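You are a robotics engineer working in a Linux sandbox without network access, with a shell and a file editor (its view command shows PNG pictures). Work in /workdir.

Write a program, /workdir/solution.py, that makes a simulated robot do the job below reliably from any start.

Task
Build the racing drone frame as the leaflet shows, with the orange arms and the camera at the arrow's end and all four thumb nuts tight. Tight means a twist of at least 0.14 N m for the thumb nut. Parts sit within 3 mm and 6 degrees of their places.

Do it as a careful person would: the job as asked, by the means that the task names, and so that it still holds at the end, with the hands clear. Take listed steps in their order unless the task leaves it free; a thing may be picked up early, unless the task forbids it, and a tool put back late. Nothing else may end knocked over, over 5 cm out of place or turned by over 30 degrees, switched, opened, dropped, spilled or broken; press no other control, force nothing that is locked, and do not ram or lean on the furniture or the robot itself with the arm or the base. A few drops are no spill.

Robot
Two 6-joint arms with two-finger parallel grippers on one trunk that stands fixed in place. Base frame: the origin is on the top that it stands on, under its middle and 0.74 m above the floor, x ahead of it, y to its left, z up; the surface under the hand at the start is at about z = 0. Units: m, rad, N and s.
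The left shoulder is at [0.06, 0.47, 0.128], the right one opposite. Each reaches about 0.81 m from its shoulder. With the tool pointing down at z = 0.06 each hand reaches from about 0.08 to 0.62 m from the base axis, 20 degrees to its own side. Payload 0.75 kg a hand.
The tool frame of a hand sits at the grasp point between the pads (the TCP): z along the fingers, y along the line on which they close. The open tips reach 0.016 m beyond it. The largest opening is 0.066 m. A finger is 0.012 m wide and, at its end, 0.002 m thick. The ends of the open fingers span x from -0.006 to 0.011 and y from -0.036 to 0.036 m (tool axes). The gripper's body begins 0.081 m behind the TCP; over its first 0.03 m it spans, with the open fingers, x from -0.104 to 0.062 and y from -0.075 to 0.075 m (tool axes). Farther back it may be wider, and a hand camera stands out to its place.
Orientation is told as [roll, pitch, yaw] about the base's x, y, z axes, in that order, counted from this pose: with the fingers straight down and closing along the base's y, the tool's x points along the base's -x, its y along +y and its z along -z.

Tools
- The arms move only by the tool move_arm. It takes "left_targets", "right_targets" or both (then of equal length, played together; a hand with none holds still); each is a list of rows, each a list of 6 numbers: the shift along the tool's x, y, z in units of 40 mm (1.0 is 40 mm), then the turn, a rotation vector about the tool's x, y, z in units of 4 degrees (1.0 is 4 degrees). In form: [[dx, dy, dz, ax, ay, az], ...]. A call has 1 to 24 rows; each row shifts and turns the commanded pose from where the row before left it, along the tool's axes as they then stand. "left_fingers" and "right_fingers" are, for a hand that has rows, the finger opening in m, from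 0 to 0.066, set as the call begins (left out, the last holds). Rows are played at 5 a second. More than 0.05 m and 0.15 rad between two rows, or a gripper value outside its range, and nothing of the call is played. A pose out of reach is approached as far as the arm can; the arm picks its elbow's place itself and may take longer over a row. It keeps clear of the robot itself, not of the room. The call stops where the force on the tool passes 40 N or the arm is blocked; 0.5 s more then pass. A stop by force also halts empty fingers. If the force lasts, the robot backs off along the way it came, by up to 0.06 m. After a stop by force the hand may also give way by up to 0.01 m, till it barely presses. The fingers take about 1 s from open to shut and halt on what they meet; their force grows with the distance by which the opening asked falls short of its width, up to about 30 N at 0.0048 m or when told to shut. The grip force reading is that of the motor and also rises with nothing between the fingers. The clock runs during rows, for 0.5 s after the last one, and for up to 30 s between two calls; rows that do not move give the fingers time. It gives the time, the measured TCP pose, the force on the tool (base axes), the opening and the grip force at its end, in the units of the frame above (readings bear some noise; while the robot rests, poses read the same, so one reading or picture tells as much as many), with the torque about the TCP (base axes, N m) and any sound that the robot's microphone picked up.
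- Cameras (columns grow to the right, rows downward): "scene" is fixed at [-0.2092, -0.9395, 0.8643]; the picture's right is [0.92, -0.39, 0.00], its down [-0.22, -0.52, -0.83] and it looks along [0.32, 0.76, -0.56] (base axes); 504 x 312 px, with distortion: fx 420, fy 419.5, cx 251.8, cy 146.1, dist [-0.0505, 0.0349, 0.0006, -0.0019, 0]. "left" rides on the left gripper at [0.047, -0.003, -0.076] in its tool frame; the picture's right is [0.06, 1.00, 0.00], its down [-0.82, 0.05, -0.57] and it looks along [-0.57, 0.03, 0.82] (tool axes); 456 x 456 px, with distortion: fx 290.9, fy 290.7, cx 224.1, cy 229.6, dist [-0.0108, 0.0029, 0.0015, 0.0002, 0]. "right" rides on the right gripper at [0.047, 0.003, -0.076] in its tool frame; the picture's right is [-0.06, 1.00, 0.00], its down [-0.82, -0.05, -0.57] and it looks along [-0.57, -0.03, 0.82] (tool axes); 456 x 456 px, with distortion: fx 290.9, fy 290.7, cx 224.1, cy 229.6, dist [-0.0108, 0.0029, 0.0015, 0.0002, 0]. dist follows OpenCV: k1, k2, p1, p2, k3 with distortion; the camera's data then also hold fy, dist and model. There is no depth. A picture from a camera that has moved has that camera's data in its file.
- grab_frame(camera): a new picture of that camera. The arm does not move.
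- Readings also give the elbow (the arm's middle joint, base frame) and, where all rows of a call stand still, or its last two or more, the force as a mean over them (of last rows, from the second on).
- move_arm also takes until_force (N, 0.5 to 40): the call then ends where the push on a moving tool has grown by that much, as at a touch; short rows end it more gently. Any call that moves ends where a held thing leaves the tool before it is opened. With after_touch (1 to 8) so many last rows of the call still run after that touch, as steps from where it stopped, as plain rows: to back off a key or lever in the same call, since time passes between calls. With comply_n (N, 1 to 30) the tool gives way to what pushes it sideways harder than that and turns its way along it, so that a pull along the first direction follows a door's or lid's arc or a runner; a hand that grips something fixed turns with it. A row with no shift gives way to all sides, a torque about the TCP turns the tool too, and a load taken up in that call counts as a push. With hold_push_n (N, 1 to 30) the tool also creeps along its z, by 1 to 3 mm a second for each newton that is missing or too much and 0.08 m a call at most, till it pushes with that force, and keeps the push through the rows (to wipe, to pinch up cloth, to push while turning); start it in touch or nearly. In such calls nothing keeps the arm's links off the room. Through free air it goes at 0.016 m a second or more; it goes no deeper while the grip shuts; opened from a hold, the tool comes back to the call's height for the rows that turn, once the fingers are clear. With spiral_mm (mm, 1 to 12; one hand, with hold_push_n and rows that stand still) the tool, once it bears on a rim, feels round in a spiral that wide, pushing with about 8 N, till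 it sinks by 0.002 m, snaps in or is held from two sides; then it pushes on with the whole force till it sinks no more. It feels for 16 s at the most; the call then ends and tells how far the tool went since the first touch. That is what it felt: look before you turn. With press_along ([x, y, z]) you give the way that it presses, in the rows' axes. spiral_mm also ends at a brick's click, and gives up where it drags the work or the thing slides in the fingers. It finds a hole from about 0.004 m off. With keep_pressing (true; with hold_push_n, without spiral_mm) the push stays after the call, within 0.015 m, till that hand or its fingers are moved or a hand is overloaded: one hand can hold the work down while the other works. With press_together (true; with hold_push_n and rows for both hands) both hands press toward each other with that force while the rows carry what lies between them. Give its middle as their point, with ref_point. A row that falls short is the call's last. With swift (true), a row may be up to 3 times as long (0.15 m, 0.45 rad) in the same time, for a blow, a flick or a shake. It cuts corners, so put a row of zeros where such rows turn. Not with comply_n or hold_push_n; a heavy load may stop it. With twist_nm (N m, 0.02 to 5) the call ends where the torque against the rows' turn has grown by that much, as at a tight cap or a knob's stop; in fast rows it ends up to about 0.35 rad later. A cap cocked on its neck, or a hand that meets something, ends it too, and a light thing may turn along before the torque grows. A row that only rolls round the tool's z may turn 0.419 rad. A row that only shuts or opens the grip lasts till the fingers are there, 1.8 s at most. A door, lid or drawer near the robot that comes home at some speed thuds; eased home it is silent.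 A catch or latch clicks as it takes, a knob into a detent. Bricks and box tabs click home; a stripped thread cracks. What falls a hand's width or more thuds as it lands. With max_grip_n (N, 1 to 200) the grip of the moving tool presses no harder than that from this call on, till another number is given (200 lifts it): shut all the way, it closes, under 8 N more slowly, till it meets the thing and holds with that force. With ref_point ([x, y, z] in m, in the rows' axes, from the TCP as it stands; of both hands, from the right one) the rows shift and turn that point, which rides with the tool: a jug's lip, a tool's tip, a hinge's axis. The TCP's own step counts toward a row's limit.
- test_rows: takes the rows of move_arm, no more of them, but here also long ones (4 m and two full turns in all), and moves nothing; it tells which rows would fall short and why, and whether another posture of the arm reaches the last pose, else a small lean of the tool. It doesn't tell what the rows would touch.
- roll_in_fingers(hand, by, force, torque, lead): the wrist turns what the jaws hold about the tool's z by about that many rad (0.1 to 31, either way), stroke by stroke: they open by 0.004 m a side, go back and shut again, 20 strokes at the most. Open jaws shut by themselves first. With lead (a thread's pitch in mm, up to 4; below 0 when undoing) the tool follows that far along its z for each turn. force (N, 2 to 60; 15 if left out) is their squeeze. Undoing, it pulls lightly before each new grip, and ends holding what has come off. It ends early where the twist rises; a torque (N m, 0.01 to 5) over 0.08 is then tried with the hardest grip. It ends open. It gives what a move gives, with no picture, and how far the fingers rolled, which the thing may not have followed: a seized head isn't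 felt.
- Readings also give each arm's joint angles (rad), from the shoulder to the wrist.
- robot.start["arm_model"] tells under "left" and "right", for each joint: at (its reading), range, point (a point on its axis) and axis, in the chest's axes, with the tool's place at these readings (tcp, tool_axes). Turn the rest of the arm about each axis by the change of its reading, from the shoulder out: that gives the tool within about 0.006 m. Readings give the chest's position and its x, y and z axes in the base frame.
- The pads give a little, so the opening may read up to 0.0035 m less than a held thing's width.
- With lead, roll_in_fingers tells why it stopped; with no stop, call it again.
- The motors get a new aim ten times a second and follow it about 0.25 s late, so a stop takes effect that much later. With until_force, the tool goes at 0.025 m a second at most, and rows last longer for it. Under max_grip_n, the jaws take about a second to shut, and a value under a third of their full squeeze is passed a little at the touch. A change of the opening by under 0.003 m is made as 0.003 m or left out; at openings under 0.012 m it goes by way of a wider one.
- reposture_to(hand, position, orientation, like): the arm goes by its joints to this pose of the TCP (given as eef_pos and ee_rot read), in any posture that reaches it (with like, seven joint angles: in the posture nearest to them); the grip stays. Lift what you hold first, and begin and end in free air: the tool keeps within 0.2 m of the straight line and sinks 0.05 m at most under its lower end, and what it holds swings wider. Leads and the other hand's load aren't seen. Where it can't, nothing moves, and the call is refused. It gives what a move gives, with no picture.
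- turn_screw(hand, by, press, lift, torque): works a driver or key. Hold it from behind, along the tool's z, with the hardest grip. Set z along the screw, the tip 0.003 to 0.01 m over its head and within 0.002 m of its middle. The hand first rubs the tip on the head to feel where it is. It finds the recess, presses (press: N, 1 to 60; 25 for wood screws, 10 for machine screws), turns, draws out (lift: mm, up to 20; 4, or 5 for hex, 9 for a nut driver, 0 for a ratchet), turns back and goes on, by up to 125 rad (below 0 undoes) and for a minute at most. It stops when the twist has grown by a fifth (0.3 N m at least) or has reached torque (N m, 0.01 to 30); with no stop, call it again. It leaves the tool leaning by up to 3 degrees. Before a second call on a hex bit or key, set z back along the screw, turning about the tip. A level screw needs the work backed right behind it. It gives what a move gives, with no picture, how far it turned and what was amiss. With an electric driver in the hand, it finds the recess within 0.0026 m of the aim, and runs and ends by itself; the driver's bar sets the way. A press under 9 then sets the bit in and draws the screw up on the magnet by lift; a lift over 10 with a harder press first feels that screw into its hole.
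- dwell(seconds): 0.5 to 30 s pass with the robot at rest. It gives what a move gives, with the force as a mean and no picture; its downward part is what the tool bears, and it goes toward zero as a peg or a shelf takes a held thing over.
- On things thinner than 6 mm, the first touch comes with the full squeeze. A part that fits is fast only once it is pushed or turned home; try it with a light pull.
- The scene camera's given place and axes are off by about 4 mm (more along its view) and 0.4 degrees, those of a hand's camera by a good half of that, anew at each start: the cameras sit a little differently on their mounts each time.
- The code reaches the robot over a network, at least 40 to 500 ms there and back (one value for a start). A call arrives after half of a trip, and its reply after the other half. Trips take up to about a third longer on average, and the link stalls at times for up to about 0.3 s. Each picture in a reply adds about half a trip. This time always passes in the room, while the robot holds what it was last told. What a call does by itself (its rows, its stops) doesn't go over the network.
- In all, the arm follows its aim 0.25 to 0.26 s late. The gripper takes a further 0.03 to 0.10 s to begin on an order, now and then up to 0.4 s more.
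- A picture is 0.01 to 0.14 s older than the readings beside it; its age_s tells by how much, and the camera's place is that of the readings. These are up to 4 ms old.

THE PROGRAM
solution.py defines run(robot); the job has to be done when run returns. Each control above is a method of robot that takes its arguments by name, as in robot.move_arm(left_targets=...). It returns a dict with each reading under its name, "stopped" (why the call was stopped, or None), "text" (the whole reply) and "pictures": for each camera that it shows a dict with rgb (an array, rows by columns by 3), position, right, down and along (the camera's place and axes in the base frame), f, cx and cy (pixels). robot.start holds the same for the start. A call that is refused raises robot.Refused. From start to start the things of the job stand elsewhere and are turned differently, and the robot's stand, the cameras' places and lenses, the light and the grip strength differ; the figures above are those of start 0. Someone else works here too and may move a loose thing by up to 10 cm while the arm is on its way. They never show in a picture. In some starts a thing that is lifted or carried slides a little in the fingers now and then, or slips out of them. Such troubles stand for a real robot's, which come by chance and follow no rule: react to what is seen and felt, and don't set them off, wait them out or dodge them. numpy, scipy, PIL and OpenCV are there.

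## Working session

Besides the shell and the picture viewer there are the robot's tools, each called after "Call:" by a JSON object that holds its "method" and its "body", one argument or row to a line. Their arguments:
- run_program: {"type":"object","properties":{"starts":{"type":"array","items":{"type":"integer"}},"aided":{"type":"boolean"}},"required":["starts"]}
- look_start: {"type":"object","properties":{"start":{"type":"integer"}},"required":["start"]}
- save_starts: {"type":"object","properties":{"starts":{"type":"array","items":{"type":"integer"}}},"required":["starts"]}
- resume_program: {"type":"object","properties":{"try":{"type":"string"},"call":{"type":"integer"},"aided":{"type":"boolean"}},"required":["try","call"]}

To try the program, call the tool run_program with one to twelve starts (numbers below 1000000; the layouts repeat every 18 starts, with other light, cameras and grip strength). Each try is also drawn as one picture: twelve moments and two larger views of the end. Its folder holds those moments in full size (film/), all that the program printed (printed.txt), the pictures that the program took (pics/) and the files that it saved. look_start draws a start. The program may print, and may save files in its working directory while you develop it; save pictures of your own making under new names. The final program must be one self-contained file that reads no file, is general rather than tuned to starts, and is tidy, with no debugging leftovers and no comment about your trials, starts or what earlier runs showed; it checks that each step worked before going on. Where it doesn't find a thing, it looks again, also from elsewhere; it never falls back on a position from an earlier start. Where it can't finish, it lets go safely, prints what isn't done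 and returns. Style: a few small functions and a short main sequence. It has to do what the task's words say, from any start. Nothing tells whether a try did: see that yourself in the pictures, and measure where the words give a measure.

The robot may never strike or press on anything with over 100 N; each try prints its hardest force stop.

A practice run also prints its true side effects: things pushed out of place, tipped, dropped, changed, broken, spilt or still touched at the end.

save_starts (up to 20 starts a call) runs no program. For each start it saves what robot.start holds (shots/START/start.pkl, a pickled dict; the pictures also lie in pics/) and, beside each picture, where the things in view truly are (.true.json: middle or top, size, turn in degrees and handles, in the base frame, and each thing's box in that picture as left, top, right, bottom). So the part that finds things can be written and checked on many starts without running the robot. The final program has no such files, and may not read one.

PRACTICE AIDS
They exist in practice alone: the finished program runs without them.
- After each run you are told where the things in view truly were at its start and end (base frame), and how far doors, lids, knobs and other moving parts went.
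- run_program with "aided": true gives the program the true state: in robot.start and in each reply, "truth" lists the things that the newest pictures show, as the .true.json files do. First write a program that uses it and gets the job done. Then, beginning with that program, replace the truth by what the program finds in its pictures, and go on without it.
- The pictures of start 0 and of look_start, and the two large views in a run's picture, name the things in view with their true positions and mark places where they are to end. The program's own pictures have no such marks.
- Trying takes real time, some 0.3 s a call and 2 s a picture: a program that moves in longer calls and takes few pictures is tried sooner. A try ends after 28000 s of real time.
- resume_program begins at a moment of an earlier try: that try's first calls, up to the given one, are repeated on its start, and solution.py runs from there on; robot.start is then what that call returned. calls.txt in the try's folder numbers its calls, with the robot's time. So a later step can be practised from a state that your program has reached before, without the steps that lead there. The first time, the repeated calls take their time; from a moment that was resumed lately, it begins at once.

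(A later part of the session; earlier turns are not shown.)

Call:
{"method": "run_program", "body": {
  "starts": [2026,2027,2028,2029,2030,2031,2032,2033,2034,2035,2036,2037],
  "aided": false
}}

```text
start 2026: the program ran to its end; ended at 1904 s after 1169 calls; force stops 0; side effects: none; picture: runs/039_start2026/film.png
truly, at the start (base frame, m): bottom plate middle [0.422, 0.137, 0.025], turned 127.0 degrees; motor arm middle [0.164, 0.306, 0.021], turned 106.0 degrees; motor arm middle [0.249, 0.297, 0.021], turned -74.0 degrees; motor arm middle [0.386, 0.422, 0.021], turned -101.0 degrees; motor arm middle [0.49, 0.353, 0.021], turned 85.0 degrees; camera deck middle [0.447, -0.066, 0.011], turned 24.0 degrees; top plate middle [0.199, 0.073, 0.008], turned 123.0 degrees; spacer middle [0.302, 0.017, 0.012], turned -168.0 degrees; spacer middle [0.304, -0.03, 0.012], turned 47.0 degrees; spacer middle [0.28, 0.085, 0.012], turned -79.0 degrees; thumb nut middle [0.209, -0.151, 0.007], turned 39.0 degrees; thumb nut middle [0.31, -0.073, 0.007], turned -119.0 degrees; thumb nut middle [0.252, -0.176, 0.007], turned -87.0 degrees; thumb nut middle [0.547, -0.102, 0.007], turned -90.0 degrees; push-on propeller middle [0.361, -0.285, 0.008], turned -98.0 degrees; push-on propeller middle [0.303, -0.285, 0.008], turned -95.0 degrees
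truly, at the end (base frame, m): bottom plate middle [0.218, -0.001, 0.025], turned 90.0 degrees; motor arm middle [0.259, -0.057, 0.023], turned -44.0 degrees; motor arm middle [0.257, 0.055, 0.023], turned 47.0 degrees; motor arm middle [0.146, -0.058, 0.023], turned -134.0 degrees; motor arm middle [0.146, 0.055, 0.023], turned 134.0 degrees; camera deck middle [0.211, -0.001, 0.024], turned 90.0 degrees; top plate middle [0.202, -0.001, 0.048], turned 0.0 degrees; spacer middle [0.17, -0.034, 0.028], turned -1.0 degrees; spacer middle [0.17, 0.03, 0.028], turned -44.0 degrees; thumb nut middle [0.234, -0.033, 0.049], turned -117.0 degrees; thumb nut middle [0.17, -0.034, 0.049], turned 177.0 degrees; thumb nut middle [0.234, 0.031, 0.049], turned -76.0 degrees; thumb nut middle [0.17, 0.03, 0.049], turned 147.0 degrees; propeller duct middle [0.286, -0.4, 0.013], turned -90.0 degrees; ducted drone frame middle [0.365, -0.585, 0.016], turned -90.0 degrees; propeller duct middle [0.414, -0.4, 0.013], turned -90.0 degrees
The frame is built and its four thumb nuts are tight.

start 2027: the program ran to its end; ended at 1516 s after 1118 calls; force stops 0; side effects: none; picture: runs/039_start2027/film.png
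truly, at the start (base frame, m): bottom plate middle [0.376, 0.178, 0.025], turned 113.0 degrees; motor arm middle [0.197, 0.315, 0.021], turned 108.0 degrees; motor arm middle [0.269, 0.376, 0.021], turned -97.0 degrees; motor arm middle [0.35, 0.384, 0.021], turned -101.0 degrees; motor arm middle [0.445, 0.4, 0.021], turned 121.0 degrees; camera deck middle [0.309, -0.053, 0.011], turned -166.0 degrees; top plate middle [0.201, 0.101, 0.008], turned -136.0 degrees; spacer middle [0.404, 0.072, 0.012], turned 115.0 degrees; spacer middle [0.185, -0.278, 0.012], turned -70.0 degrees; spacer middle [0.462, 0.081, 0.012], turned -150.0 degrees; spacer middle [0.474, 0.122, 0.012], turned 67.0 degrees; thumb nut middle [0.193, -0.056, 0.007], turned 96.0 degrees; thumb nut middle [0.25, -0.165, 0.007], turned -95.0 degrees; thumb nut middle [0.428, -0.108, 0.007], turned -73.0 degrees; thumb nut middle [0.494, -0.115, 0.007], turned -71.0 degrees; push-on propeller middle [0.303, -0.285, 0.008], turned -95.0 degrees
truly, at the end (base frame, m): bottom plate middle [0.223, 0.01, 0.025], turned 84.0 degrees; motor arm middle [0.258, -0.049, 0.023], turned -49.0 degrees; motor arm middle [0.269, 0.061, 0.023], turned 39.0 degrees; motor arm middle [0.146, -0.038, 0.023], turned -141.0 degrees; motor arm middle [0.156, 0.072, 0.023], turned 130.0 degrees; camera deck middle [0.216, 0.011, 0.024], turned 85.0 degrees; top plate middle [0.207, 0.011, 0.048], turned -5.0 degrees; spacer middle [0.242, 0.041, 0.028], turned -76.0 degrees; spacer middle [0.178, 0.046, 0.028], turned 133.0 degrees; thumb nut middle [0.236, -0.023, 0.049], turned -103.0 degrees; thumb nut middle [0.242, 0.04, 0.049], turned 165.0 degrees; thumb nut middle [0.172, -0.017, 0.049], turned -5.0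 degrees; thumb nut middle [0.178, 0.047, 0.049], turned -109.0 degrees; propeller duct middle [0.286, -0.4, 0.013], turned -90.0 degrees; ducted drone frame middle [0.365, -0.585, 0.016], turned -90.0 degrees; propeller duct middle [0.414, -0.4, 0.013], turned -90.0 degrees
The frame is built and its four thumb nuts are tight.

start 2028: the program ran to its end; ended at 1784 s after 1178 calls; force stops 0; side effects: none; picture: runs/039_start2028/film.png
truly, at the start (base frame, m): bottom plate middle [0.307, 0.092, 0.025], turned 35.0 degrees; motor arm middle [0.135, 0.289, 0.021], turned 119.0 degrees; motor arm middle [0.237, 0.332, 0.021], turned -84.0 degrees; motor arm middle [0.339, 0.339, 0.021], turned -89.0 degrees; motor arm middle [0.411, 0.32, 0.021], turned 81.0 degrees; camera deck middle [0.299, -0.095, 0.011], turned -92.0 degrees; top plate middle [0.175, -0.035, 0.008], turned 9.0 degrees; spacer middle [0.434, 0.15, 0.012], turned 58.0 degrees; spacer middle [0.417, -0.053, 0.012], turned 119.0 degrees; spacer middle [0.516, -0.314, 0.012], turned -137.0 degrees; thumb nut middle [0.288, -0.309, 0.007], turned 8.0 degrees; thumb nut middle [0.165, -0.276, 0.007], turned -133.0 degrees; thumb nut middle [0.376, -0.183, 0.007], turned 122.0 degrees; racing frame leaflet middle [0.562, 0.049, 0.133], turned -89.0 degrees; video antenna middle [0.43, -0.385, 0.023], turned -90.0 degrees; push-on propeller middle [0.369, -0.385, 0.008], turned -86.0 degrees
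truly, at the end (base frame, m): bottom plate middle [0.215, -0.004, 0.025], turned -15.0 degrees; motor arm middle [0.15, -0.028, 0.023], turned -150.0 degrees; motor arm middle [0.259, -0.057, 0.023], turned -59.0 degrees; motor arm middle [0.18, 0.08, 0.023], turned 120.0 degrees; motor arm middle [0.288, 0.05, 0.023], turned 30.0 degrees; camera deck middle [0.217, 0.003, 0.024], turned -15.0 degrees; top plate middle [0.219, 0.011, 0.048], turned 75.0 degrees; spacer middle [0.258, 0.033, 0.028], turned -95.0 degrees; spacer middle [0.197, 0.051, 0.028], turned 64.0 degrees; thumb nut middle [0.241, -0.028, 0.049], turned 19.0 degrees; thumb nut middle [0.197, 0.05, 0.049], turned -145.0 degrees; thumb nut middle [0.258, 0.033, 0.049], turned 114.0 degrees; propeller duct middle [0.236, -0.5, 0.013], turned -90.0 degrees; push-on propeller middle [0.253, -0.385, 0.008], turned -95.0 degrees; propeller duct middle [0.364, -0.5, 0.013], turned -90.0 degrees; push-on propeller middle [0.311, -0.385, 0.008], turned -98.0 degrees
Trying again: the camera deck is not where it should be.
The frame is built and its four thumb nuts are tight.

start 2029: the program ran to its end; ended at 1610 s after 1164 calls; force stops 0; side effects: none; picture: runs/039_start2029/film.png
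truly, at the start (base frame, m): bottom plate middle [0.363, 0.095, 0.025], turned 99.0 degrees; motor arm middle [0.109, 0.305, 0.021], turned 124.0 degrees; motor arm middle [0.233, 0.409, 0.021], turned -85.0 degrees; motor arm middle [0.299, 0.425, 0.021], turned -78.0 degrees; motor arm middle [0.364, 0.274, 0.021], turned 62.0 degrees; camera deck middle [0.324, -0.041, 0.011], turned -78.0 degrees; top plate middle [0.179, 0.001, 0.008], turned -10.0 degrees; spacer middle [0.207, 0.123, 0.012], turned -115.0 degrees; spacer middle [0.355, -0.136, 0.012], turned 103.0 degrees; spacer middle [0.222, 0.267, 0.012], turned -119.0 degrees; thumb nut middle [0.212, -0.16, 0.007], turned -4.0 degrees; thumb nut middle [0.182, -0.117, 0.007], turned -140.0 degrees; thumb nut middle [0.281, -0.138, 0.007], turned -55.0 degrees; thumb nut middle [0.319, -0.205, 0.007], turned -35.0 degrees; racing frame leaflet middle [0.542, 0.168, 0.133], turned -90.0 degrees; push-on propeller middle [0.311, -0.285, 0.008], turned -98.0 degrees
truly, at the end (base frame, m): bottom plate middle [0.231, 0.011, 0.025], turned 83.0 degrees; motor arm middle [0.265, -0.049, 0.023], turned -51.0 degrees; motor arm middle [0.279, 0.061, 0.023], turned 37.0 degrees; motor arm middle [0.153, -0.036, 0.023], turned -141.0 degrees; motor arm middle [0.167, 0.076, 0.023], turned 129.0 degrees; camera deck middle [0.225, 0.013, 0.024], turned 83.0 degrees; top plate middle [0.216, 0.014, 0.048], turned 83.0 degrees; spacer middle [0.244, -0.022, 0.028], turned -97.0 degrees; spacer middle [0.18, -0.014, 0.028], turned 174.0 degrees; spacer middle [0.188, 0.049, 0.028], turned -49.0 degrees; spacer middle [0.251, 0.042, 0.028], turned 129.0 degrees; thumb nut middle [0.251, 0.041, 0.049], turned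 0.0 degrees; thumb nut middle [0.18, -0.014, 0.049], turned -6.0 degrees; thumb nut middle [0.188, 0.049, 0.049], turned -7.0 degrees; thumb nut middle [0.243, -0.022, 0.049], turned 130.0 degrees; propeller duct middle [0.236, -0.4, 0.013], turned -90.0 degrees
The frame is built and its four thumb nuts are tight.

start 2030: the program ran to its end; ended at 1344 s after 1042 calls; force stops 0; side effects: none; picture: runs/039_start2030/film.png
truly, at the start (base frame, m): bottom plate middle [0.375, 0.022, 0.025], turned 155.0 degrees; motor arm middle [0.117, 0.232, 0.021], turned 118.0 degrees; motor arm middle [0.233, 0.22, 0.021], turned -80.0 degrees; motor arm middle [0.337, 0.203, 0.021], turned -98.0 degrees; motor arm middle [0.427, 0.261, 0.021], turned 90.0 degrees; camera deck middle [0.194, 0.072, 0.011], turned 124.0 degrees; top plate middle [0.202, -0.15, 0.008], turned -108.0 degrees; spacer middle [0.5, -0.196, 0.012], turned 137.0 degrees; spacer middle [0.187, -0.269, 0.012], turned 161.0 degrees; spacer middle [0.182, -0.022, 0.012], turned 142.0 degrees; spacer middle [0.112, -0.148, 0.012], turned 133.0 degrees; thumb nut middle [0.089, -0.188, 0.007], turned -72.0 degrees; thumb nut middle [0.323, -0.142, 0.007], turned -101.0 degrees; thumb nut middle [0.235, -0.255, 0.007], turned -111.0 degrees; thumb nut middle [0.286, -0.268, 0.007], turned -109.0 degrees; racing frame leaflet middle [0.57, 0.134, 0.133], turned -88.0 degrees
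truly, at the end (base frame, m): bottom plate middle [0.201, 0.015, 0.025], turned 173.0 degrees; motor arm middle [0.261, 0.048, 0.023], turned 39.0 degrees; motor arm middle [0.149, 0.061, 0.023], turned 129.0 degrees; motor arm middle [0.249, -0.062, 0.023], turned -50.0 degrees; motor arm middle [0.136, -0.05, 0.023], turned -141.0 degrees; camera deck middle [0.199, 0.008, 0.024], turned 173.0 degrees; top plate middle [0.199, -0.001, 0.048], turned 174.0 degrees; spacer middle [0.163, -0.029, 0.028], turned -161.0 degrees; spacer middle [0.171, 0.034, 0.028], turned 128.0 degrees; spacer middle [0.226, -0.037, 0.028], turned 106.0 degrees; spacer middle [0.234, 0.027, 0.028], turned 102.0 degrees; thumb nut middle [0.234, 0.027, 0.049], turned 130.0 degrees; thumb nut middle [0.163, -0.029, 0.049], turned -79.0 degrees; thumb nut middle [0.171, 0.035, 0.049], turned -105.0 degrees; thumb nut middle [0.226, -0.036, 0.049], turned 90.0 degrees; propeller duct middle [0.236, -0.5, 0.013], turned -90.0 degrees
Trying again: the spacer is not where it should be.
The frame is built and its four thumb nuts are tight.

start 2031: the program ran to its end; ended at 1570 s after 1085 calls; force stops 0; side effects: none; picture: runs/039_start2031/film.png
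truly, at the start (base frame, m): bottom plate middle [0.236, 0.065, 0.025], turned -15.0 degrees; motor arm middle [0.315, 0.237, 0.021], turned -112.0 degrees; motor arm middle [0.391, 0.243, 0.021], turned -83.0 degrees; motor arm middle [0.455, 0.27, 0.021], turned 89.0 degrees; camera deck middle [0.413, -0.101, 0.011], turned 15.0 degrees; top plate middle [0.127, -0.198, 0.008], turned 12.0 degrees; spacer middle [0.601, -0.216, 0.012], turned 114.0 degrees; spacer middle [0.306, -0.073, 0.012], turned -147.0 degrees; spacer middle [0.426, 0.098, 0.012], turned 149.0 degrees; spacer middle [0.396, -0.204, 0.012], turned 103.0 degrees; thumb nut middle [0.29, -0.133, 0.007], turned -98.0 degrees; thumb nut middle [0.285, -0.266, 0.007], turned -60.0 degrees; thumb nut middle [0.354, -0.215, 0.007], turned -77.0 degrees; thumb nut middle [0.305, -0.195, 0.007], turned -86.0 degrees; racing frame leaflet middle [0.62, 0.059, 0.133], turned -93.0 degrees; push-on propeller middle [0.361, -0.385, 0.008], turned -98.0 degrees
truly, at the end (base frame, m): bottom plate middle [0.208, -0.002, 0.025], turned -4.0 degrees; motor arm middle [0.149, -0.039, 0.023], turned -139.0 degrees; motor arm middle [0.261, -0.046, 0.023], turned -48.0 degrees; motor arm middle [0.157, 0.074, 0.023], turned 130.0 degrees; motor arm middle [0.268, 0.067, 0.023], turned 43.0 degrees; camera deck middle [0.208, 0.005, 0.024], turned -4.0 degrees; top plate middle [0.209, 0.014, 0.048], turned -4.0 degrees; thumb nut middle [0.243, 0.043, 0.049], turned 172.0 degrees; thumb nut middle [0.238, -0.021, 0.049], turned -162.0 degrees; thumb nut middle [0.179, 0.048, 0.049], turned 13.0 degrees; thumb nut middle [0.175, -0.016, 0.049], turned 13.0 degrees; propeller duct middle [0.286, -0.5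, 0.013], turned -90.0 degrees; push-on propeller middle [0.245, -0.385, 0.008], turned -84.0 degrees; push-on propeller middle [0.303, -0.385, 0.008], turned -95.0 degrees; push-on propeller middle [0.361, -0.385, 0.008], turned -98.0 degrees; propeller duct middle [0.414, -0.5, 0.013], turned -90.0 degrees
The frame is built and its four thumb nuts are tight.

start 2032: the program ran to its end; ended at 1527 s after 1102 calls; force stops 0; side effects: none; picture: runs/039_start2032/film.png
truly, at the start (base frame, m): bottom plate middle [0.445, -0.218, 0.025], turned 157.0 degrees; motor arm middle [0.19, 0.146, 0.021], turned 116.0 degrees; motor arm middle [0.319, 0.255, 0.021], turned -105.0 degrees; motor arm middle [0.39, 0.252, 0.021], turned -90.0 degrees; motor arm middle [0.455, 0.22, 0.021], turned 78.0 degrees; camera deck middle [0.401, -0.036, 0.011], turned -37.0 degrees; top plate middle [0.211, -0.02, 0.008], turned -60.0 degrees; spacer middle [0.176, -0.418, 0.012], turned -36.0 degrees; spacer middle [0.316, -0.14, 0.012], turned 153.0 degrees; spacer middle [0.468, -0.361, 0.012], turned 93.0 degrees; spacer middle [0.14, -0.256, 0.012], turned 77.0 degrees; thumb nut middle [0.079, -0.214, 0.007], turned -154.0 degrees; thumb nut middle [0.293, -0.329, 0.007], turned -129.0 degrees; thumb nut middle [0.329, -0.186, 0.007], turned -129.0 degrees; thumb nut middle [0.306, -0.282, 0.007], turned -104.0 degrees; video antenna middle [0.48, -0.435, 0.023], turned -90.0 degrees
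truly, at the end (base frame, m): bottom plate middle [0.218, -0.005, 0.025], turned 82.0 degrees; motor arm middle [0.249, -0.066, 0.023], turned -54.0 degrees; motor arm middle [0.265, 0.046, 0.023], turned 39.0 degrees; motor arm middle [0.138, -0.05, 0.023], turned -144.0 degrees; motor arm middle [0.155, 0.061, 0.023], turned 127.0 degrees; camera deck middle [0.212, -0.004, 0.024], turned 82.0 degrees; top plate middle [0.202, -0.003, 0.048], turned -98.0 degrees; spacer middle [0.175, 0.033, 0.028], turned 41.0 degrees; spacer middle [0.166, -0.03, 0.028], turned -162.0 degrees; spacer middle [0.239, 0.025, 0.028], turned 38.0 degrees; thumb nut middle [0.238, 0.025, 0.049], turned 158.0 degrees; thumb nut middle [0.23, -0.039, 0.049], turned 91.0 degrees; thumb nut middle [0.175, 0.033, 0.049], turned 158.0 degrees; thumb nut middle [0.166, -0.03, 0.049], turned 74.0 degrees; push-on propeller middle [0.245, -0.435, 0.008], turned -84.0 degrees; propeller duct middle [0.286, -0.55, 0.013], turned -90.0 degrees
The frame is built and its four thumb nuts are tight.

start 2033: the program ran to its end; ended at 1917 s after 1100 calls; force stops 0; side effects: none; picture: runs/039_start2033/film.png
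truly, at the start (base frame, m): bottom plate middle [0.333, 0.083, 0.025], turned 122.0 degrees; motor arm middle [0.189, 0.222, 0.021], turned 79.0 degrees; motor arm middle [0.276, 0.236, 0.021], turned -106.0 degrees; motor arm middle [0.368, 0.289, 0.021], turned -103.0 degrees; motor arm middle [0.483, 0.268, 0.021], turned 96.0 degrees; camera deck middle [0.47, 0.111, 0.011], turned 177.0 degrees; top plate middle [0.247, -0.125, 0.008], turned -137.0 degrees; spacer middle [0.485, -0.009, 0.012], turned -10.0 degrees; spacer middle [0.436, -0.103, 0.012], turned -87.0 degrees; spacer middle [0.288, -0.244, 0.012], turned -105.0 degrees; spacer middle [0.279, -0.012, 0.012], turned -137.0 degrees; thumb nut middle [0.118, -0.188, 0.007], turned -104.0 degrees; thumb nut middle [0.44, -0.176, 0.007], turned -91.0 degrees; thumb nut middle [0.427, -0.269, 0.007], turned -88.0 degrees; thumb nut middle [0.369, -0.122, 0.007], turned 13.0 degrees; push-on propeller middle [0.361, -0.385, 0.008], turned -98.0 degrees
truly, at the end (base frame, m): bottom plate middle [0.23, 0.018, 0.025], turned 84.0 degrees; motor arm middle [0.263, -0.042, 0.023], turned -51.0 degrees; motor arm middle [0.275, 0.071, 0.023], turned 40.0 degrees; motor arm middle [0.152, -0.029, 0.023], turned -142.0 degrees; motor arm middle [0.164, 0.082, 0.023], turned 129.0 degrees; camera deck middle [0.223, 0.019, 0.024], turned 84.0 degrees; top plate middle [0.214, 0.02, 0.048], turned -6.0 degrees; spacer middle [0.249, 0.049, 0.028], turned -156.0 degrees; spacer middle [0.186, 0.055, 0.028], turned -51.0 degrees; thumb nut middle [0.249, 0.049, 0.049], turned 150.0 degrees; thumb nut middle [0.185, 0.055, 0.049], turned -45.0 degrees; thumb nut middle [0.242, -0.015, 0.049], turned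 -170.0 degrees; thumb nut middle [0.179, -0.008, 0.049], turned 38.0 degrees; propeller duct middle [0.286, -0.5, 0.013], turned -90.0 degrees; push-on propeller middle [0.245, -0.385, 0.008], turned -84.0 degrees; push-on propeller middle [0.303, -0.385, 0.008], turned -95.0 degrees
Trying again: the spacer is not where it should be.
The frame is built and its four thumb nuts are tight.

start 2034: the program ran to its end; ended at 1526 s after 1102 calls; force stops 0; side effects: none; picture: runs/039_start2034/film.png
truly, at the start (base frame, m): bottom plate middle [0.113, 0.211, 0.025], turned -11.0 degrees; motor arm middle [0.209, 0.285, 0.021], turned 86.0 degrees; motor arm middle [0.282, 0.319, 0.021], turned -92.0 degrees; motor arm middle [0.336, 0.325, 0.021], turned -95.0 degrees; motor arm middle [0.395, 0.321, 0.021], turned 92.0 degrees; camera deck middle [0.33, 0.119, 0.011], turned 147.0 degrees; top plate middle [0.176, 0.032, 0.008], turned 46.0 degrees; spacer middle [0.465, -0.285, 0.012], turned -144.0 degrees; spacer middle [0.372, -0.208, 0.012], turned 68.0 degrees; spacer middle [0.11, -0.155, 0.012], turned 154.0 degrees; spacer middle [0.16, -0.132, 0.012], turned 109.0 degrees; thumb nut middle [0.329, -0.207, 0.007], turned -123.0 degrees; thumb nut middle [0.329, -0.25, 0.007], turned -89.0 degrees; thumb nut middle [0.4, -0.165, 0.007], turned -113.0 degrees; racing frame leaflet middle [0.604, 0.063, 0.133], turned -92.0 degrees; push-on propeller middle [0.303, -0.385, 0.008], turned -95.0 degrees
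truly, at the end (base frame, m): bottom plate middle [0.21, 0.003, 0.025], turned -6.0 degrees; motor arm middle [0.15, -0.031, 0.023], turned -141.0 degrees; motor arm middle [0.261, -0.043, 0.023], turned -51.0 degrees; motor arm middle [0.162, 0.081, 0.023], turned 129.0 degrees; motor arm middle [0.273, 0.069, 0.023], turned 40.0 degrees; camera deck middle [0.211, 0.01, 0.024], turned -6.0 degrees; top plate middle [0.212, 0.019, 0.048], turned -6.0 degrees; spacer middle [0.247, 0.048, 0.028], turned -143.0 degrees; spacer middle [0.184, 0.054, 0.028], turned 63.0 degrees; thumb nut middle [0.24, -0.016, 0.049], turned 141.0 degrees; thumb nut middle [0.183, 0.054, 0.049], turned -142.0 degrees; thumb nut middle [0.177, -0.009, 0.049], turned 28.0 degrees; thumb nut middle [0.247, 0.048, 0.049], turned -158.0 degrees; propeller duct middle [0.286, -0.5, 0.013], turned -90.0 degrees; push-on propeller middle [0.245, -0.385, 0.008], turned -84.0 degrees; push-on propeller middle [0.303, -0.385, 0.008], turned -95.0 degrees
Trying again: stopped in row 1 (left hand): the held thing left the tool; the commanded pose is now the measured one.
The frame is built and its four thumb nuts are tight.

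start 2035: the program ran to its end; ended at 1641 s after 1131 calls; force stops 0; side effects: none; picture: runs/039_start2035/film.png
truly, at the start (base frame, m): bottom plate middle [0.351, 0.052, 0.025], turned 106.0 degrees; motor arm middle [0.127, 0.271, 0.021], turned 104.0 degrees; motor arm middle [0.243, 0.266, 0.021], turned -75.0 degrees; motor arm middle [0.337, 0.27, 0.021], turned -108.0 degrees; motor arm middle [0.416, 0.331, 0.021], turned 90.0 degrees; camera deck middle [0.374, -0.121, 0.011], turned -55.0 degrees; top plate middle [0.119, 0.078, 0.008], turned -107.0 degrees; spacer middle [0.204, -0.029, 0.012], turned 34.0 degrees; spacer middle [0.143, -0.054, 0.012], turned 11.0 degrees; spacer middle [0.231, 0.102, 0.012], turned -12.0 degrees; spacer middle [0.208, -0.111, 0.012], turned -121.0 degrees; thumb nut middle [0.133, -0.242, 0.007], turned 37.0 degrees; thumb nut middle [0.22, -0.17, 0.007], turned -106.0 degrees; thumb nut middle [0.268, -0.235, 0.007], turned -66.0 degrees; thumb nut middle [0.33, -0.228, 0.007], turned -70.0 degrees; racing frame leaflet middle [0.546, 0.186, 0.133], turned -90.0 degrees
truly, at the end (base frame, m): bottom plate middle [0.23, 0.011, 0.025], turned 88.0 degrees; motor arm middle [0.269, -0.046, 0.023], turned -46.0 degrees; motor arm middle [0.273, 0.065, 0.023], turned 42.0 degrees; motor arm middle [0.156, -0.042, 0.023], turned -137.0 degrees; motor arm middle [0.161, 0.07, 0.023], turned 133.0 degrees; camera deck middle [0.223, 0.012, 0.024], turned 87.0 degrees; top plate middle [0.215, 0.012, 0.048], turned 88.0 degrees; spacer middle [0.184, 0.045, 0.028], turned 132.0 degrees; spacer middle [0.182, -0.019, 0.028], turned 132.0 degrees; thumb nut middle [0.247, 0.043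, 0.049], turned 23.0 degrees; thumb nut middle [0.181, -0.019, 0.049], turned 8.0 degrees; thumb nut middle [0.245, -0.021, 0.049], turned 52.0 degrees; thumb nut middle [0.183, 0.045, 0.049], turned -20.0 degrees; propeller duct middle [0.236, -0.45, 0.013], turned -90.0 degrees; propeller duct middle [0.364, -0.45, 0.013], turned -90.0 degrees; push-on propeller middle [0.253, -0.335, 0.008], turned -95.0 degrees
Trying again: the spacer is not where it should be.
The frame is built and its four thumb nuts are tight.

start 2036: the program ran to its end; ended at 1978 s after 1114 calls; force stops 0; side effects: none; picture: runs/039_start2036/film.png
truly, at the start (base frame, m): bottom plate middle [0.312, 0.039, 0.025], turned -80.0 degrees; motor arm middle [0.156, 0.245, 0.021], turned 79.0 degrees; motor arm middle [0.267, 0.177, 0.021], turned -70.0 degrees; motor arm middle [0.348, 0.221, 0.021], turned -85.0 degrees; motor arm middle [0.431, 0.23, 0.021], turned 85.0 degrees; camera deck middle [0.312, -0.088, 0.011], turned 81.0 degrees; top plate middle [0.169, -0.092, 0.008], turned 90.0 degrees; spacer middle [0.098, -0.088, 0.012], turned -154.0 degrees; spacer middle [0.262, -0.272, 0.012], turned -128.0 degrees; spacer middle [0.289, -0.183, 0.012], turned 26.0 degrees; spacer middle [0.403, -0.055, 0.012], turned -128.0 degrees; thumb nut middle [0.318, -0.273, 0.007], turned -83.0 degrees; thumb nut middle [0.205, -0.27, 0.007], turned -75.0 degrees; thumb nut middle [0.362, -0.185, 0.007], turned -93.0 degrees; thumb nut middle [0.474, -0.228, 0.007], turned -97.0 degrees; racing frame leaflet middle [0.576, 0.015, 0.133], turned -90.0 degrees
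truly, at the end (base frame, m): bottom plate middle [0.21, 0.021, 0.025], turned -102.0 degrees; motor arm middle [0.159, -0.025, 0.023], turned -147.0 degrees; motor arm middle [0.182, 0.085, 0.023], turned 123.0 degrees; motor arm middle [0.292, 0.062, 0.023], turned 34.0 degrees; motor arm middle [0.27, -0.048, 0.023], turned -56.0 degrees; camera deck middle [0.217, 0.02, 0.024], turned -102.0 degrees; top plate middle [0.226, 0.018, 0.048], turned -12.0 degrees; spacer middle [0.264, 0.043, 0.028], turned -168.0 degrees; spacer middle [0.251, -0.019, 0.028], turned 107.0 degrees; thumb nut middle [0.201, 0.056, 0.049], turned -42.0 degrees; thumb nut middle [0.188, -0.007, 0.049], turned 52.0 degrees; thumb nut middle [0.264, 0.043, 0.049], turned -136.0 degrees; thumb nut middle [0.251, -0.02, 0.049], turned -55.0 degrees; push-on propeller middle [0.253, -0.435, 0.008], turned -95.0 degrees; propeller duct middle [0.236, -0.55, 0.013], turned -90.0 degrees; push-on propeller middle [0.195, -0.435, 0.008], turned -84.0 degrees
Trying again: the camera deck is not where it should be.
The frame is built and its four thumb nuts are tight.

start 2037: the program ran to its end; ended at 1992 s after 1238 calls; force stops 0; side effects: none; picture: runs/039_start2037/film.png
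truly, at the start (base frame, m): bottom plate middle [0.366, 0.285, 0.025], turned -103.0 degrees; motor arm middle [0.153, 0.32, 0.021], turned 93.0 degrees; motor arm middle [0.282, 0.429, 0.021], turned -93.0 degrees; motor arm middle [0.357, 0.422, 0.021], turned -95.0 degrees; motor arm middle [0.417, 0.477, 0.021], turned 93.0 degrees; camera deck middle [0.248, 0.164, 0.011], turned 95.0 degrees; top plate middle [0.4, 0.12, 0.008], turned 140.0 degrees; spacer middle [0.225, 0.017, 0.012], turned 144.0 degrees; spacer middle [0.275, -0.141, 0.012], turned -39.0 degrees; spacer middle [0.111, 0.077, 0.012], turned -76.0 degrees; spacer middle [0.142, -0.043, 0.012], turned -72.0 degrees; thumb nut middle [0.227, -0.057, 0.007], turned -79.0 degrees; thumb nut middle [0.346, -0.154, 0.007], turned -89.0 degrees; thumb nut middle [0.469, -0.027, 0.007], turned -107.0 degrees; thumb nut middle [0.36, 0.023, 0.007], turned -97.0 degrees; push-on propeller middle [0.303, -0.235, 0.008], turned -95.0 degrees
truly, at the end (base frame, m): bottom plate middle [0.205, 0.014, 0.025], turned -97.0 degrees; motor arm middle [0.173, 0.075, 0.023], turned 127.0 degrees; motor arm middle [0.158, -0.037, 0.023], turned -143.0 degrees; motor arm middle [0.283, 0.061, 0.023], turned 39.0 degrees; motor arm middle [0.269, -0.051, 0.023], turned -52.0 degrees; camera deck middle [0.212, 0.013, 0.024], turned -97.0 degrees; top plate middle [0.221, 0.012, 0.048], turned -97.0 degrees; spacer middle [0.193, 0.048, 0.028], turned -67.0 degrees; spacer middle [0.257, 0.04, 0.028], turned -165.0 degrees; thumb nut middle [0.256, 0.039, 0.049], turned 15.0 degrees; thumb nut middle [0.185, -0.016, 0.049], turned -63.0 degrees; thumb nut middle [0.248, -0.024, 0.049], turned -72.0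 degrees; thumb nut middle [0.193, 0.048, 0.049], turned -30.0 degrees; propeller duct middle [0.286, -0.35, 0.013], turned -90.0 degrees; ducted drone frame middle [0.365, -0.535, 0.016], turned -90.0 degrees; propeller duct middle [0.414, -0.35, 0.013], turned -90.0 degrees
Trying again: the thumb nut is not where it should be.
Trying again: the fingers missed the thumb nut.
The frame is built and its four thumb nuts are tight.
```

View /workdir/runs/039_start2028/film.png

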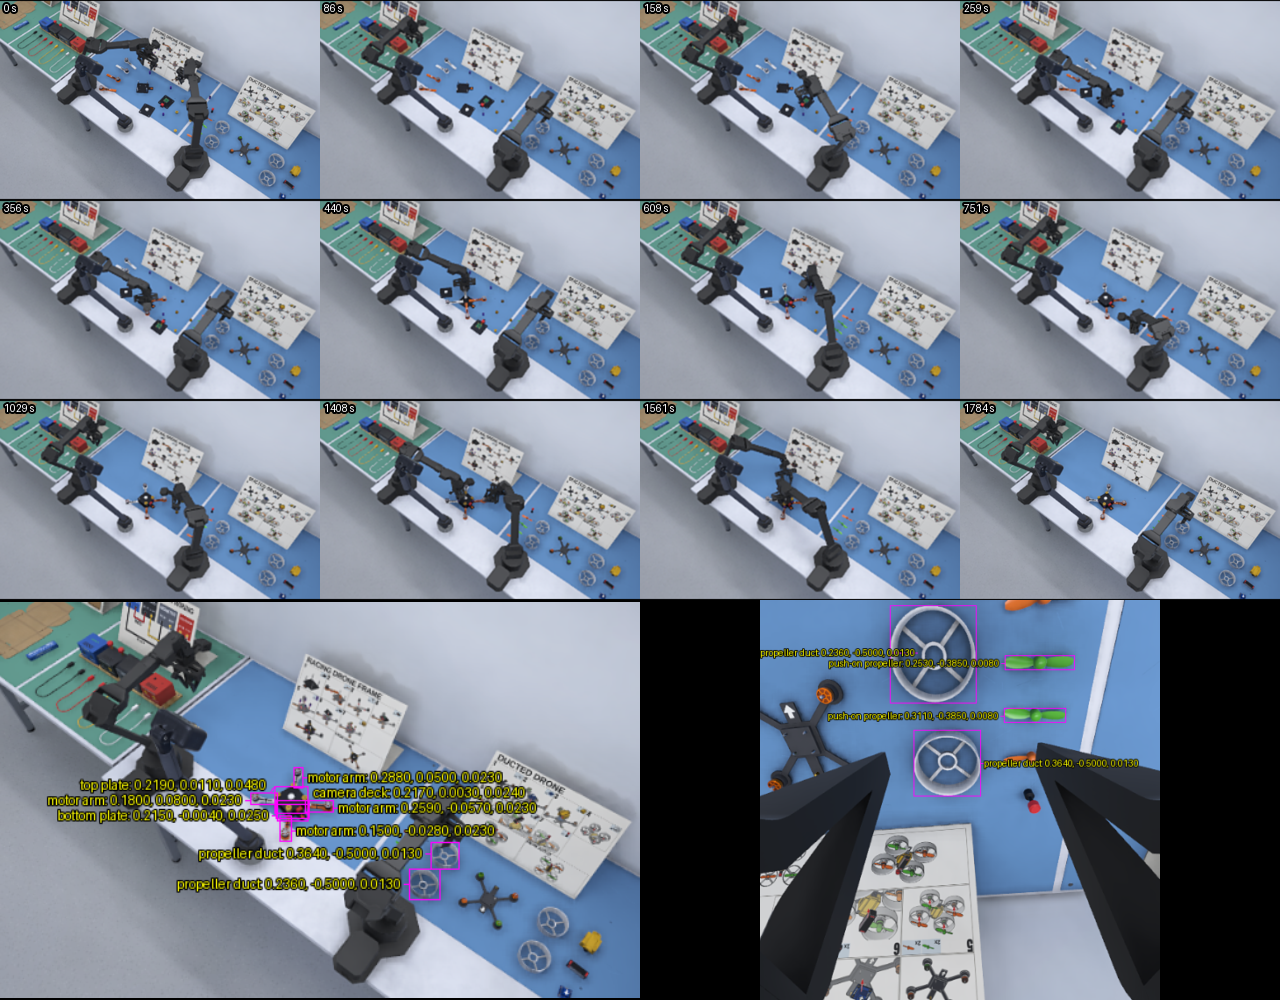

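```bash
cd /workdir; ls runs/039_start2028 runs/039_start2028/film; ls runs/039_start2028/pics | tail -6; tail -5 runs/039_start2028/calls.txt | cut -c1-220; cat runs/039_start2028/printed.txt
```

```text
runs/039_start2028:
calls.txt
film
film.png
pics
printed.txt
solution.py

runs/039_start2028/film:
00_0s.png
01_86s.png
02_158s.png
03_259s.png
04_356s.png
05_440s.png
06_609s.png
07_751s.png
08_1029s.png
09_1408s.png
10_1561s.png
11_1784s.png
992_right.json
992_right.png
995_left.json
995_left.png
997_left.json
997_left.png
1174 1771.9 s move_arm
1175 1773.1 s move_arm
1176 1773.3 s grab_frame
1177 1779.2 s move_arm
1178 1783.5 s move_arm
Trying again: the camera deck is not where it should be.
The frame is built and its four thumb nuts are tight.
```

```bash
cd /workdir; cat > dev/last.py <<'EOF'
import sys,glob,os,re,cv2,numpy as np
tiles=[]
for d in sorted(glob.glob(f'runs/{sys.argv[1]}_start*')):
    ps=sorted(glob.glob(d+'/pics/*.png'),key=lambda p:int(os.path.basename(p).split('_')[0]))
    ps=[p for p in ps if 'scene' not in p]
    im=cv2.imread(ps[-1])[60:380,68:388]
    cv2.putText(im,d.split('start')[1]+' '+os.path.basename(ps[-1])[:-4],(4,16),0,0.5,(0,255,255),1)
    tiles.append(im)
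while len(tiles)%4: tiles.append(0*tiles[0])
cv2.imwrite('dev/m.png',np.vstack([np.hstack(tiles[i:i+4]) for i in range(0,len(tiles),4)]))
EOF
python dev/last.py 039
```

```text
(no output)
```

View /workdir/dev/m.png

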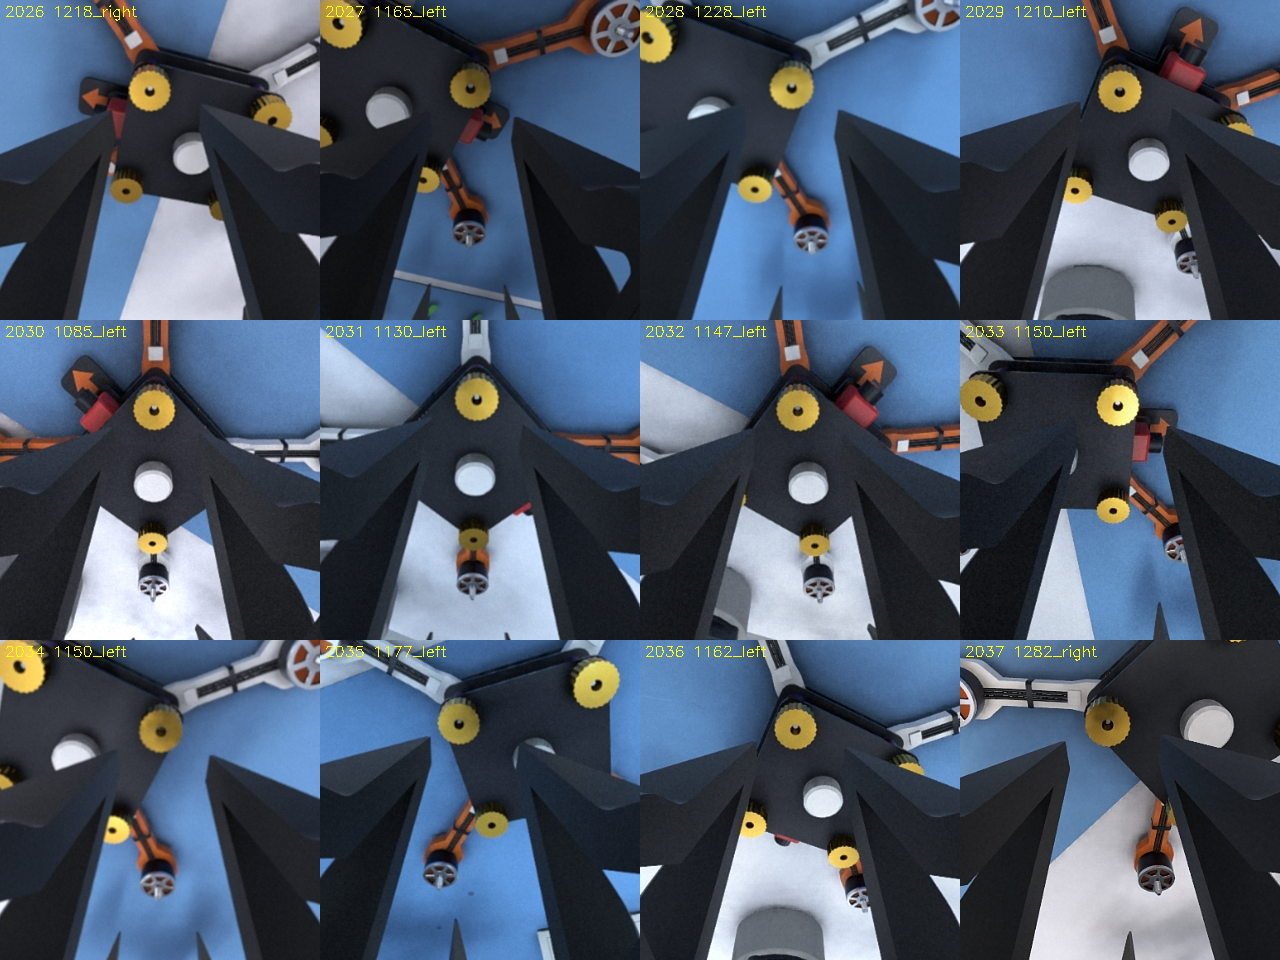

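```bash
cd /workdir; cat > /tmp/meas.py <<'EOF'
import numpy as np
D={2026:((218,-1,90),(202,-1),[(259,-57,-44),(257,55,47),(146,-58,-134),(146,55,134)],[(234,-33),(170,-34),(234,31),(170,30)]),
2027:((223,10,84),(207,11),[(258,-49,-49),(269,61,39),(146,-38,-141),(156,72,130)],[(236,-23),(242,40),(172,-17),(178,47)]),
2028:((215,-4,-15),(219,11),[(150,-28,-150),(259,-57,-59),(180,80,120),(288,50,30)],[(241,-28),(197,50),(258,33)]),
2029:((231,11,83),(216,14),[(265,-49,-51),(279,61,37),(153,-36,-141),(167,76,129)],[(251,41),(180,-14),(188,49),(243,-22)]),
2030:((201,15,173),(199,-1),[(261,48,39),(149,61,129),(249,-62,-50),(136,-50,-141)],[(234,27),(163,-29),(171,35),(226,-36)]),
2031:((208,-2,-4),(209,14),[(149,-39,-139),(261,-46,-48),(157,74,130),(268,67,43)],[(243,43),(238,-21),(179,48),(175,-16)]),
2032:((218,-5,82),(202,-3),[(249,-66,-54),(265,46,39),(138,-50,-144),(155,61,127)],[(238,25),(230,-39),(175,33),(166,-30)]),
2033:((230,18,84),(214,20),[(263,-42,-51),(275,71,40),(152,-29,-142),(164,82,129)],[(249,49),(185,55),(242,-15),(179,-8)]),
2034:((210,3,-6),(212,19),[(150,-31,-141),(261,-43,-51),(162,81,129),(273,69,40)],[(240,-16),(183,54),(177,-9),(247,48)]),
2035:((230,11,88),(215,12),[(269,-46,-46),(273,65,42),(156,-42,-137),(161,70,133)],[(247,43),(181,-19),(245,-21),(183,45)]),
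2036:((210,21,-102),(226,18),[(159,-25,-147),(182,85,123),(292,62,34),(270,-48,-56)],[(201,56),(188,-7),(264,43),(251,-20)]),
2037:((205,14,-97),(221,12),[(173,75,127),(158,-37,-143),(283,61,39),(269,-51,-52)],[(256,39),(185,-16),(248,-24),(193,48)])}
u=lambda a:np.array([np.cos(np.radians(a)),np.sin(np.radians(a))])
for s,(p,top,arms,nuts) in D.items():
    fwd=p[2]-90; c=np.array(p[:2])-16*u(fwd); ep=ea=0
    for k,a in enumerate(arms):
        want=min((fwd+d for d in ((45,-45) if k<2 else (135,-135))),key=lambda w:abs((a[2]-w+180)%360-180))
        ea=max(ea,abs((a[2]-want+180)%360-180)); ep=max(ep,np.linalg.norm(a[:2]-c-80.15*u(want)))
    en=max(min(np.linalg.norm(n-c-45.25*u(fwd+45+90*k)) for k in range(4)) for n in nuts)
    print(s,'arms %.1f mm %d deg, top %.1f, nuts %.1f'%(ep,ea,np.linalg.norm(top-c),en))
EOF
python /tmp/meas.py; python - <<'EOF'
import glob,os,cv2,numpy as np
ps=sorted(glob.glob('/workdir/runs/039_start2028/pics/*.png'),key=lambda p:int(os.path.basename(p).split('_')[0]))
ps=ps[-36::3]
t=[]
for p in ps:
    im=cv2.resize(cv2.imread(p),(320,320)); cv2.putText(im,os.path.basename(p)[:-4],(4,16),0,0.5,(0,255,255),1); t.append(im)
cv2.imwrite('/workdir/dev/m.png',np.vstack([np.hstack(t[i:i+4]) for i in range(0,12,4)]))
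EOF
```

```text
2026 arms 1.8 mm 2 deg, top 0.0, nuts 1.0
2027 arms 2.1 mm 2 deg, top 0.7, nuts 0.7
2028 arms 1.6 mm 1 deg, top 0.5, nuts 1.1
2029 arms 1.5 mm 1 deg, top 1.4, nuts 1.1
2030 arms 2.1 mm 2 deg, top 0.1, nuts 1.1
2031 arms 1.7 mm 2 deg, top 0.1, nuts 1.1
2032 arms 1.6 mm 2 deg, top 0.3, nuts 0.6
2033 arms 1.8 mm 1 deg, top 0.3, nuts 0.9
2034 arms 1.2 mm 1 deg, top 0.3, nuts 0.7
2035 arms 1.7 mm 1 deg, top 1.1, nuts 0.6
2036 arms 1.7 mm 1 deg, top 0.5, nuts 0.8
2037 arms 1.5 mm 1 deg, top 0.1, nuts 1.1
```

View /workdir/dev/m.png

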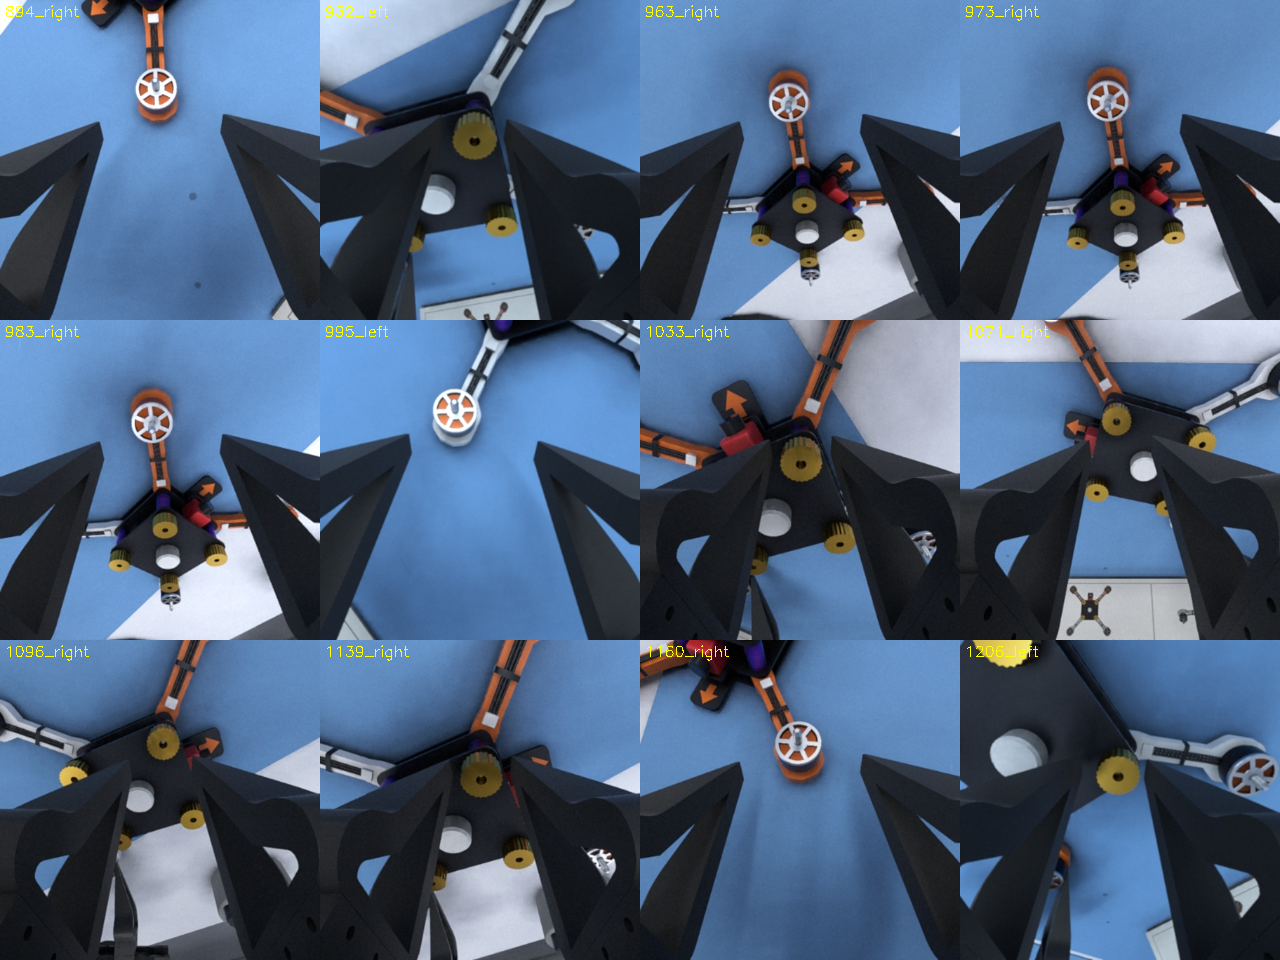

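```bash
cd /workdir; head -3 runs/039_start2034/calls.txt | cut -c1-200; grep -v -E "^[0-9]+ [0-9.]+ s (move_arm|grab_frame|test_rows)$" runs/039_start2034/calls.txt | cut -c1-160 | head; cat > dev/sheet.py <<'EOF'
import sys,glob,os,cv2,numpy as np
d,lo,hi,w=sys.argv[1],int(sys.argv[2]),int(sys.argv[3]),int(sys.argv[4])
ps=sorted(glob.glob(f'/workdir/runs/{d}/pics/*.png'),key=lambda p:int(os.path.basename(p).split('_')[0]))[lo:hi]
n=1440//w; t=[]
for i,p in enumerate(ps):
    im=cv2.resize(cv2.imread(p),(w,w),interpolation=cv2.INTER_AREA); cv2.putText(im,f'{lo+i}:'+os.path.basename(p)[:-4][:6],(2,10),0,0.35,(0,255,255),1); t.append(im)
while len(t)%n: t.append(0*t[0])
cv2.imwrite(sys.argv[5],np.vstack([np.hstack(t[i:i+n]) for i in range(0,len(t),n)]))
EOF
ls runs/039_start2034/pics/*.png | wc -l; ls runs/039_start2037/pics/*.png | wc -l; python dev/sheet.py 039_start2034 13 121 120 dev/m1.png;  python dev/sheet.py 039_start2037 13 121 120 dev/m2.png
```

```text
1 3.3 s move_arm
2 5.0 s move_arm
3 5.1 s grab_frame
244
280
```

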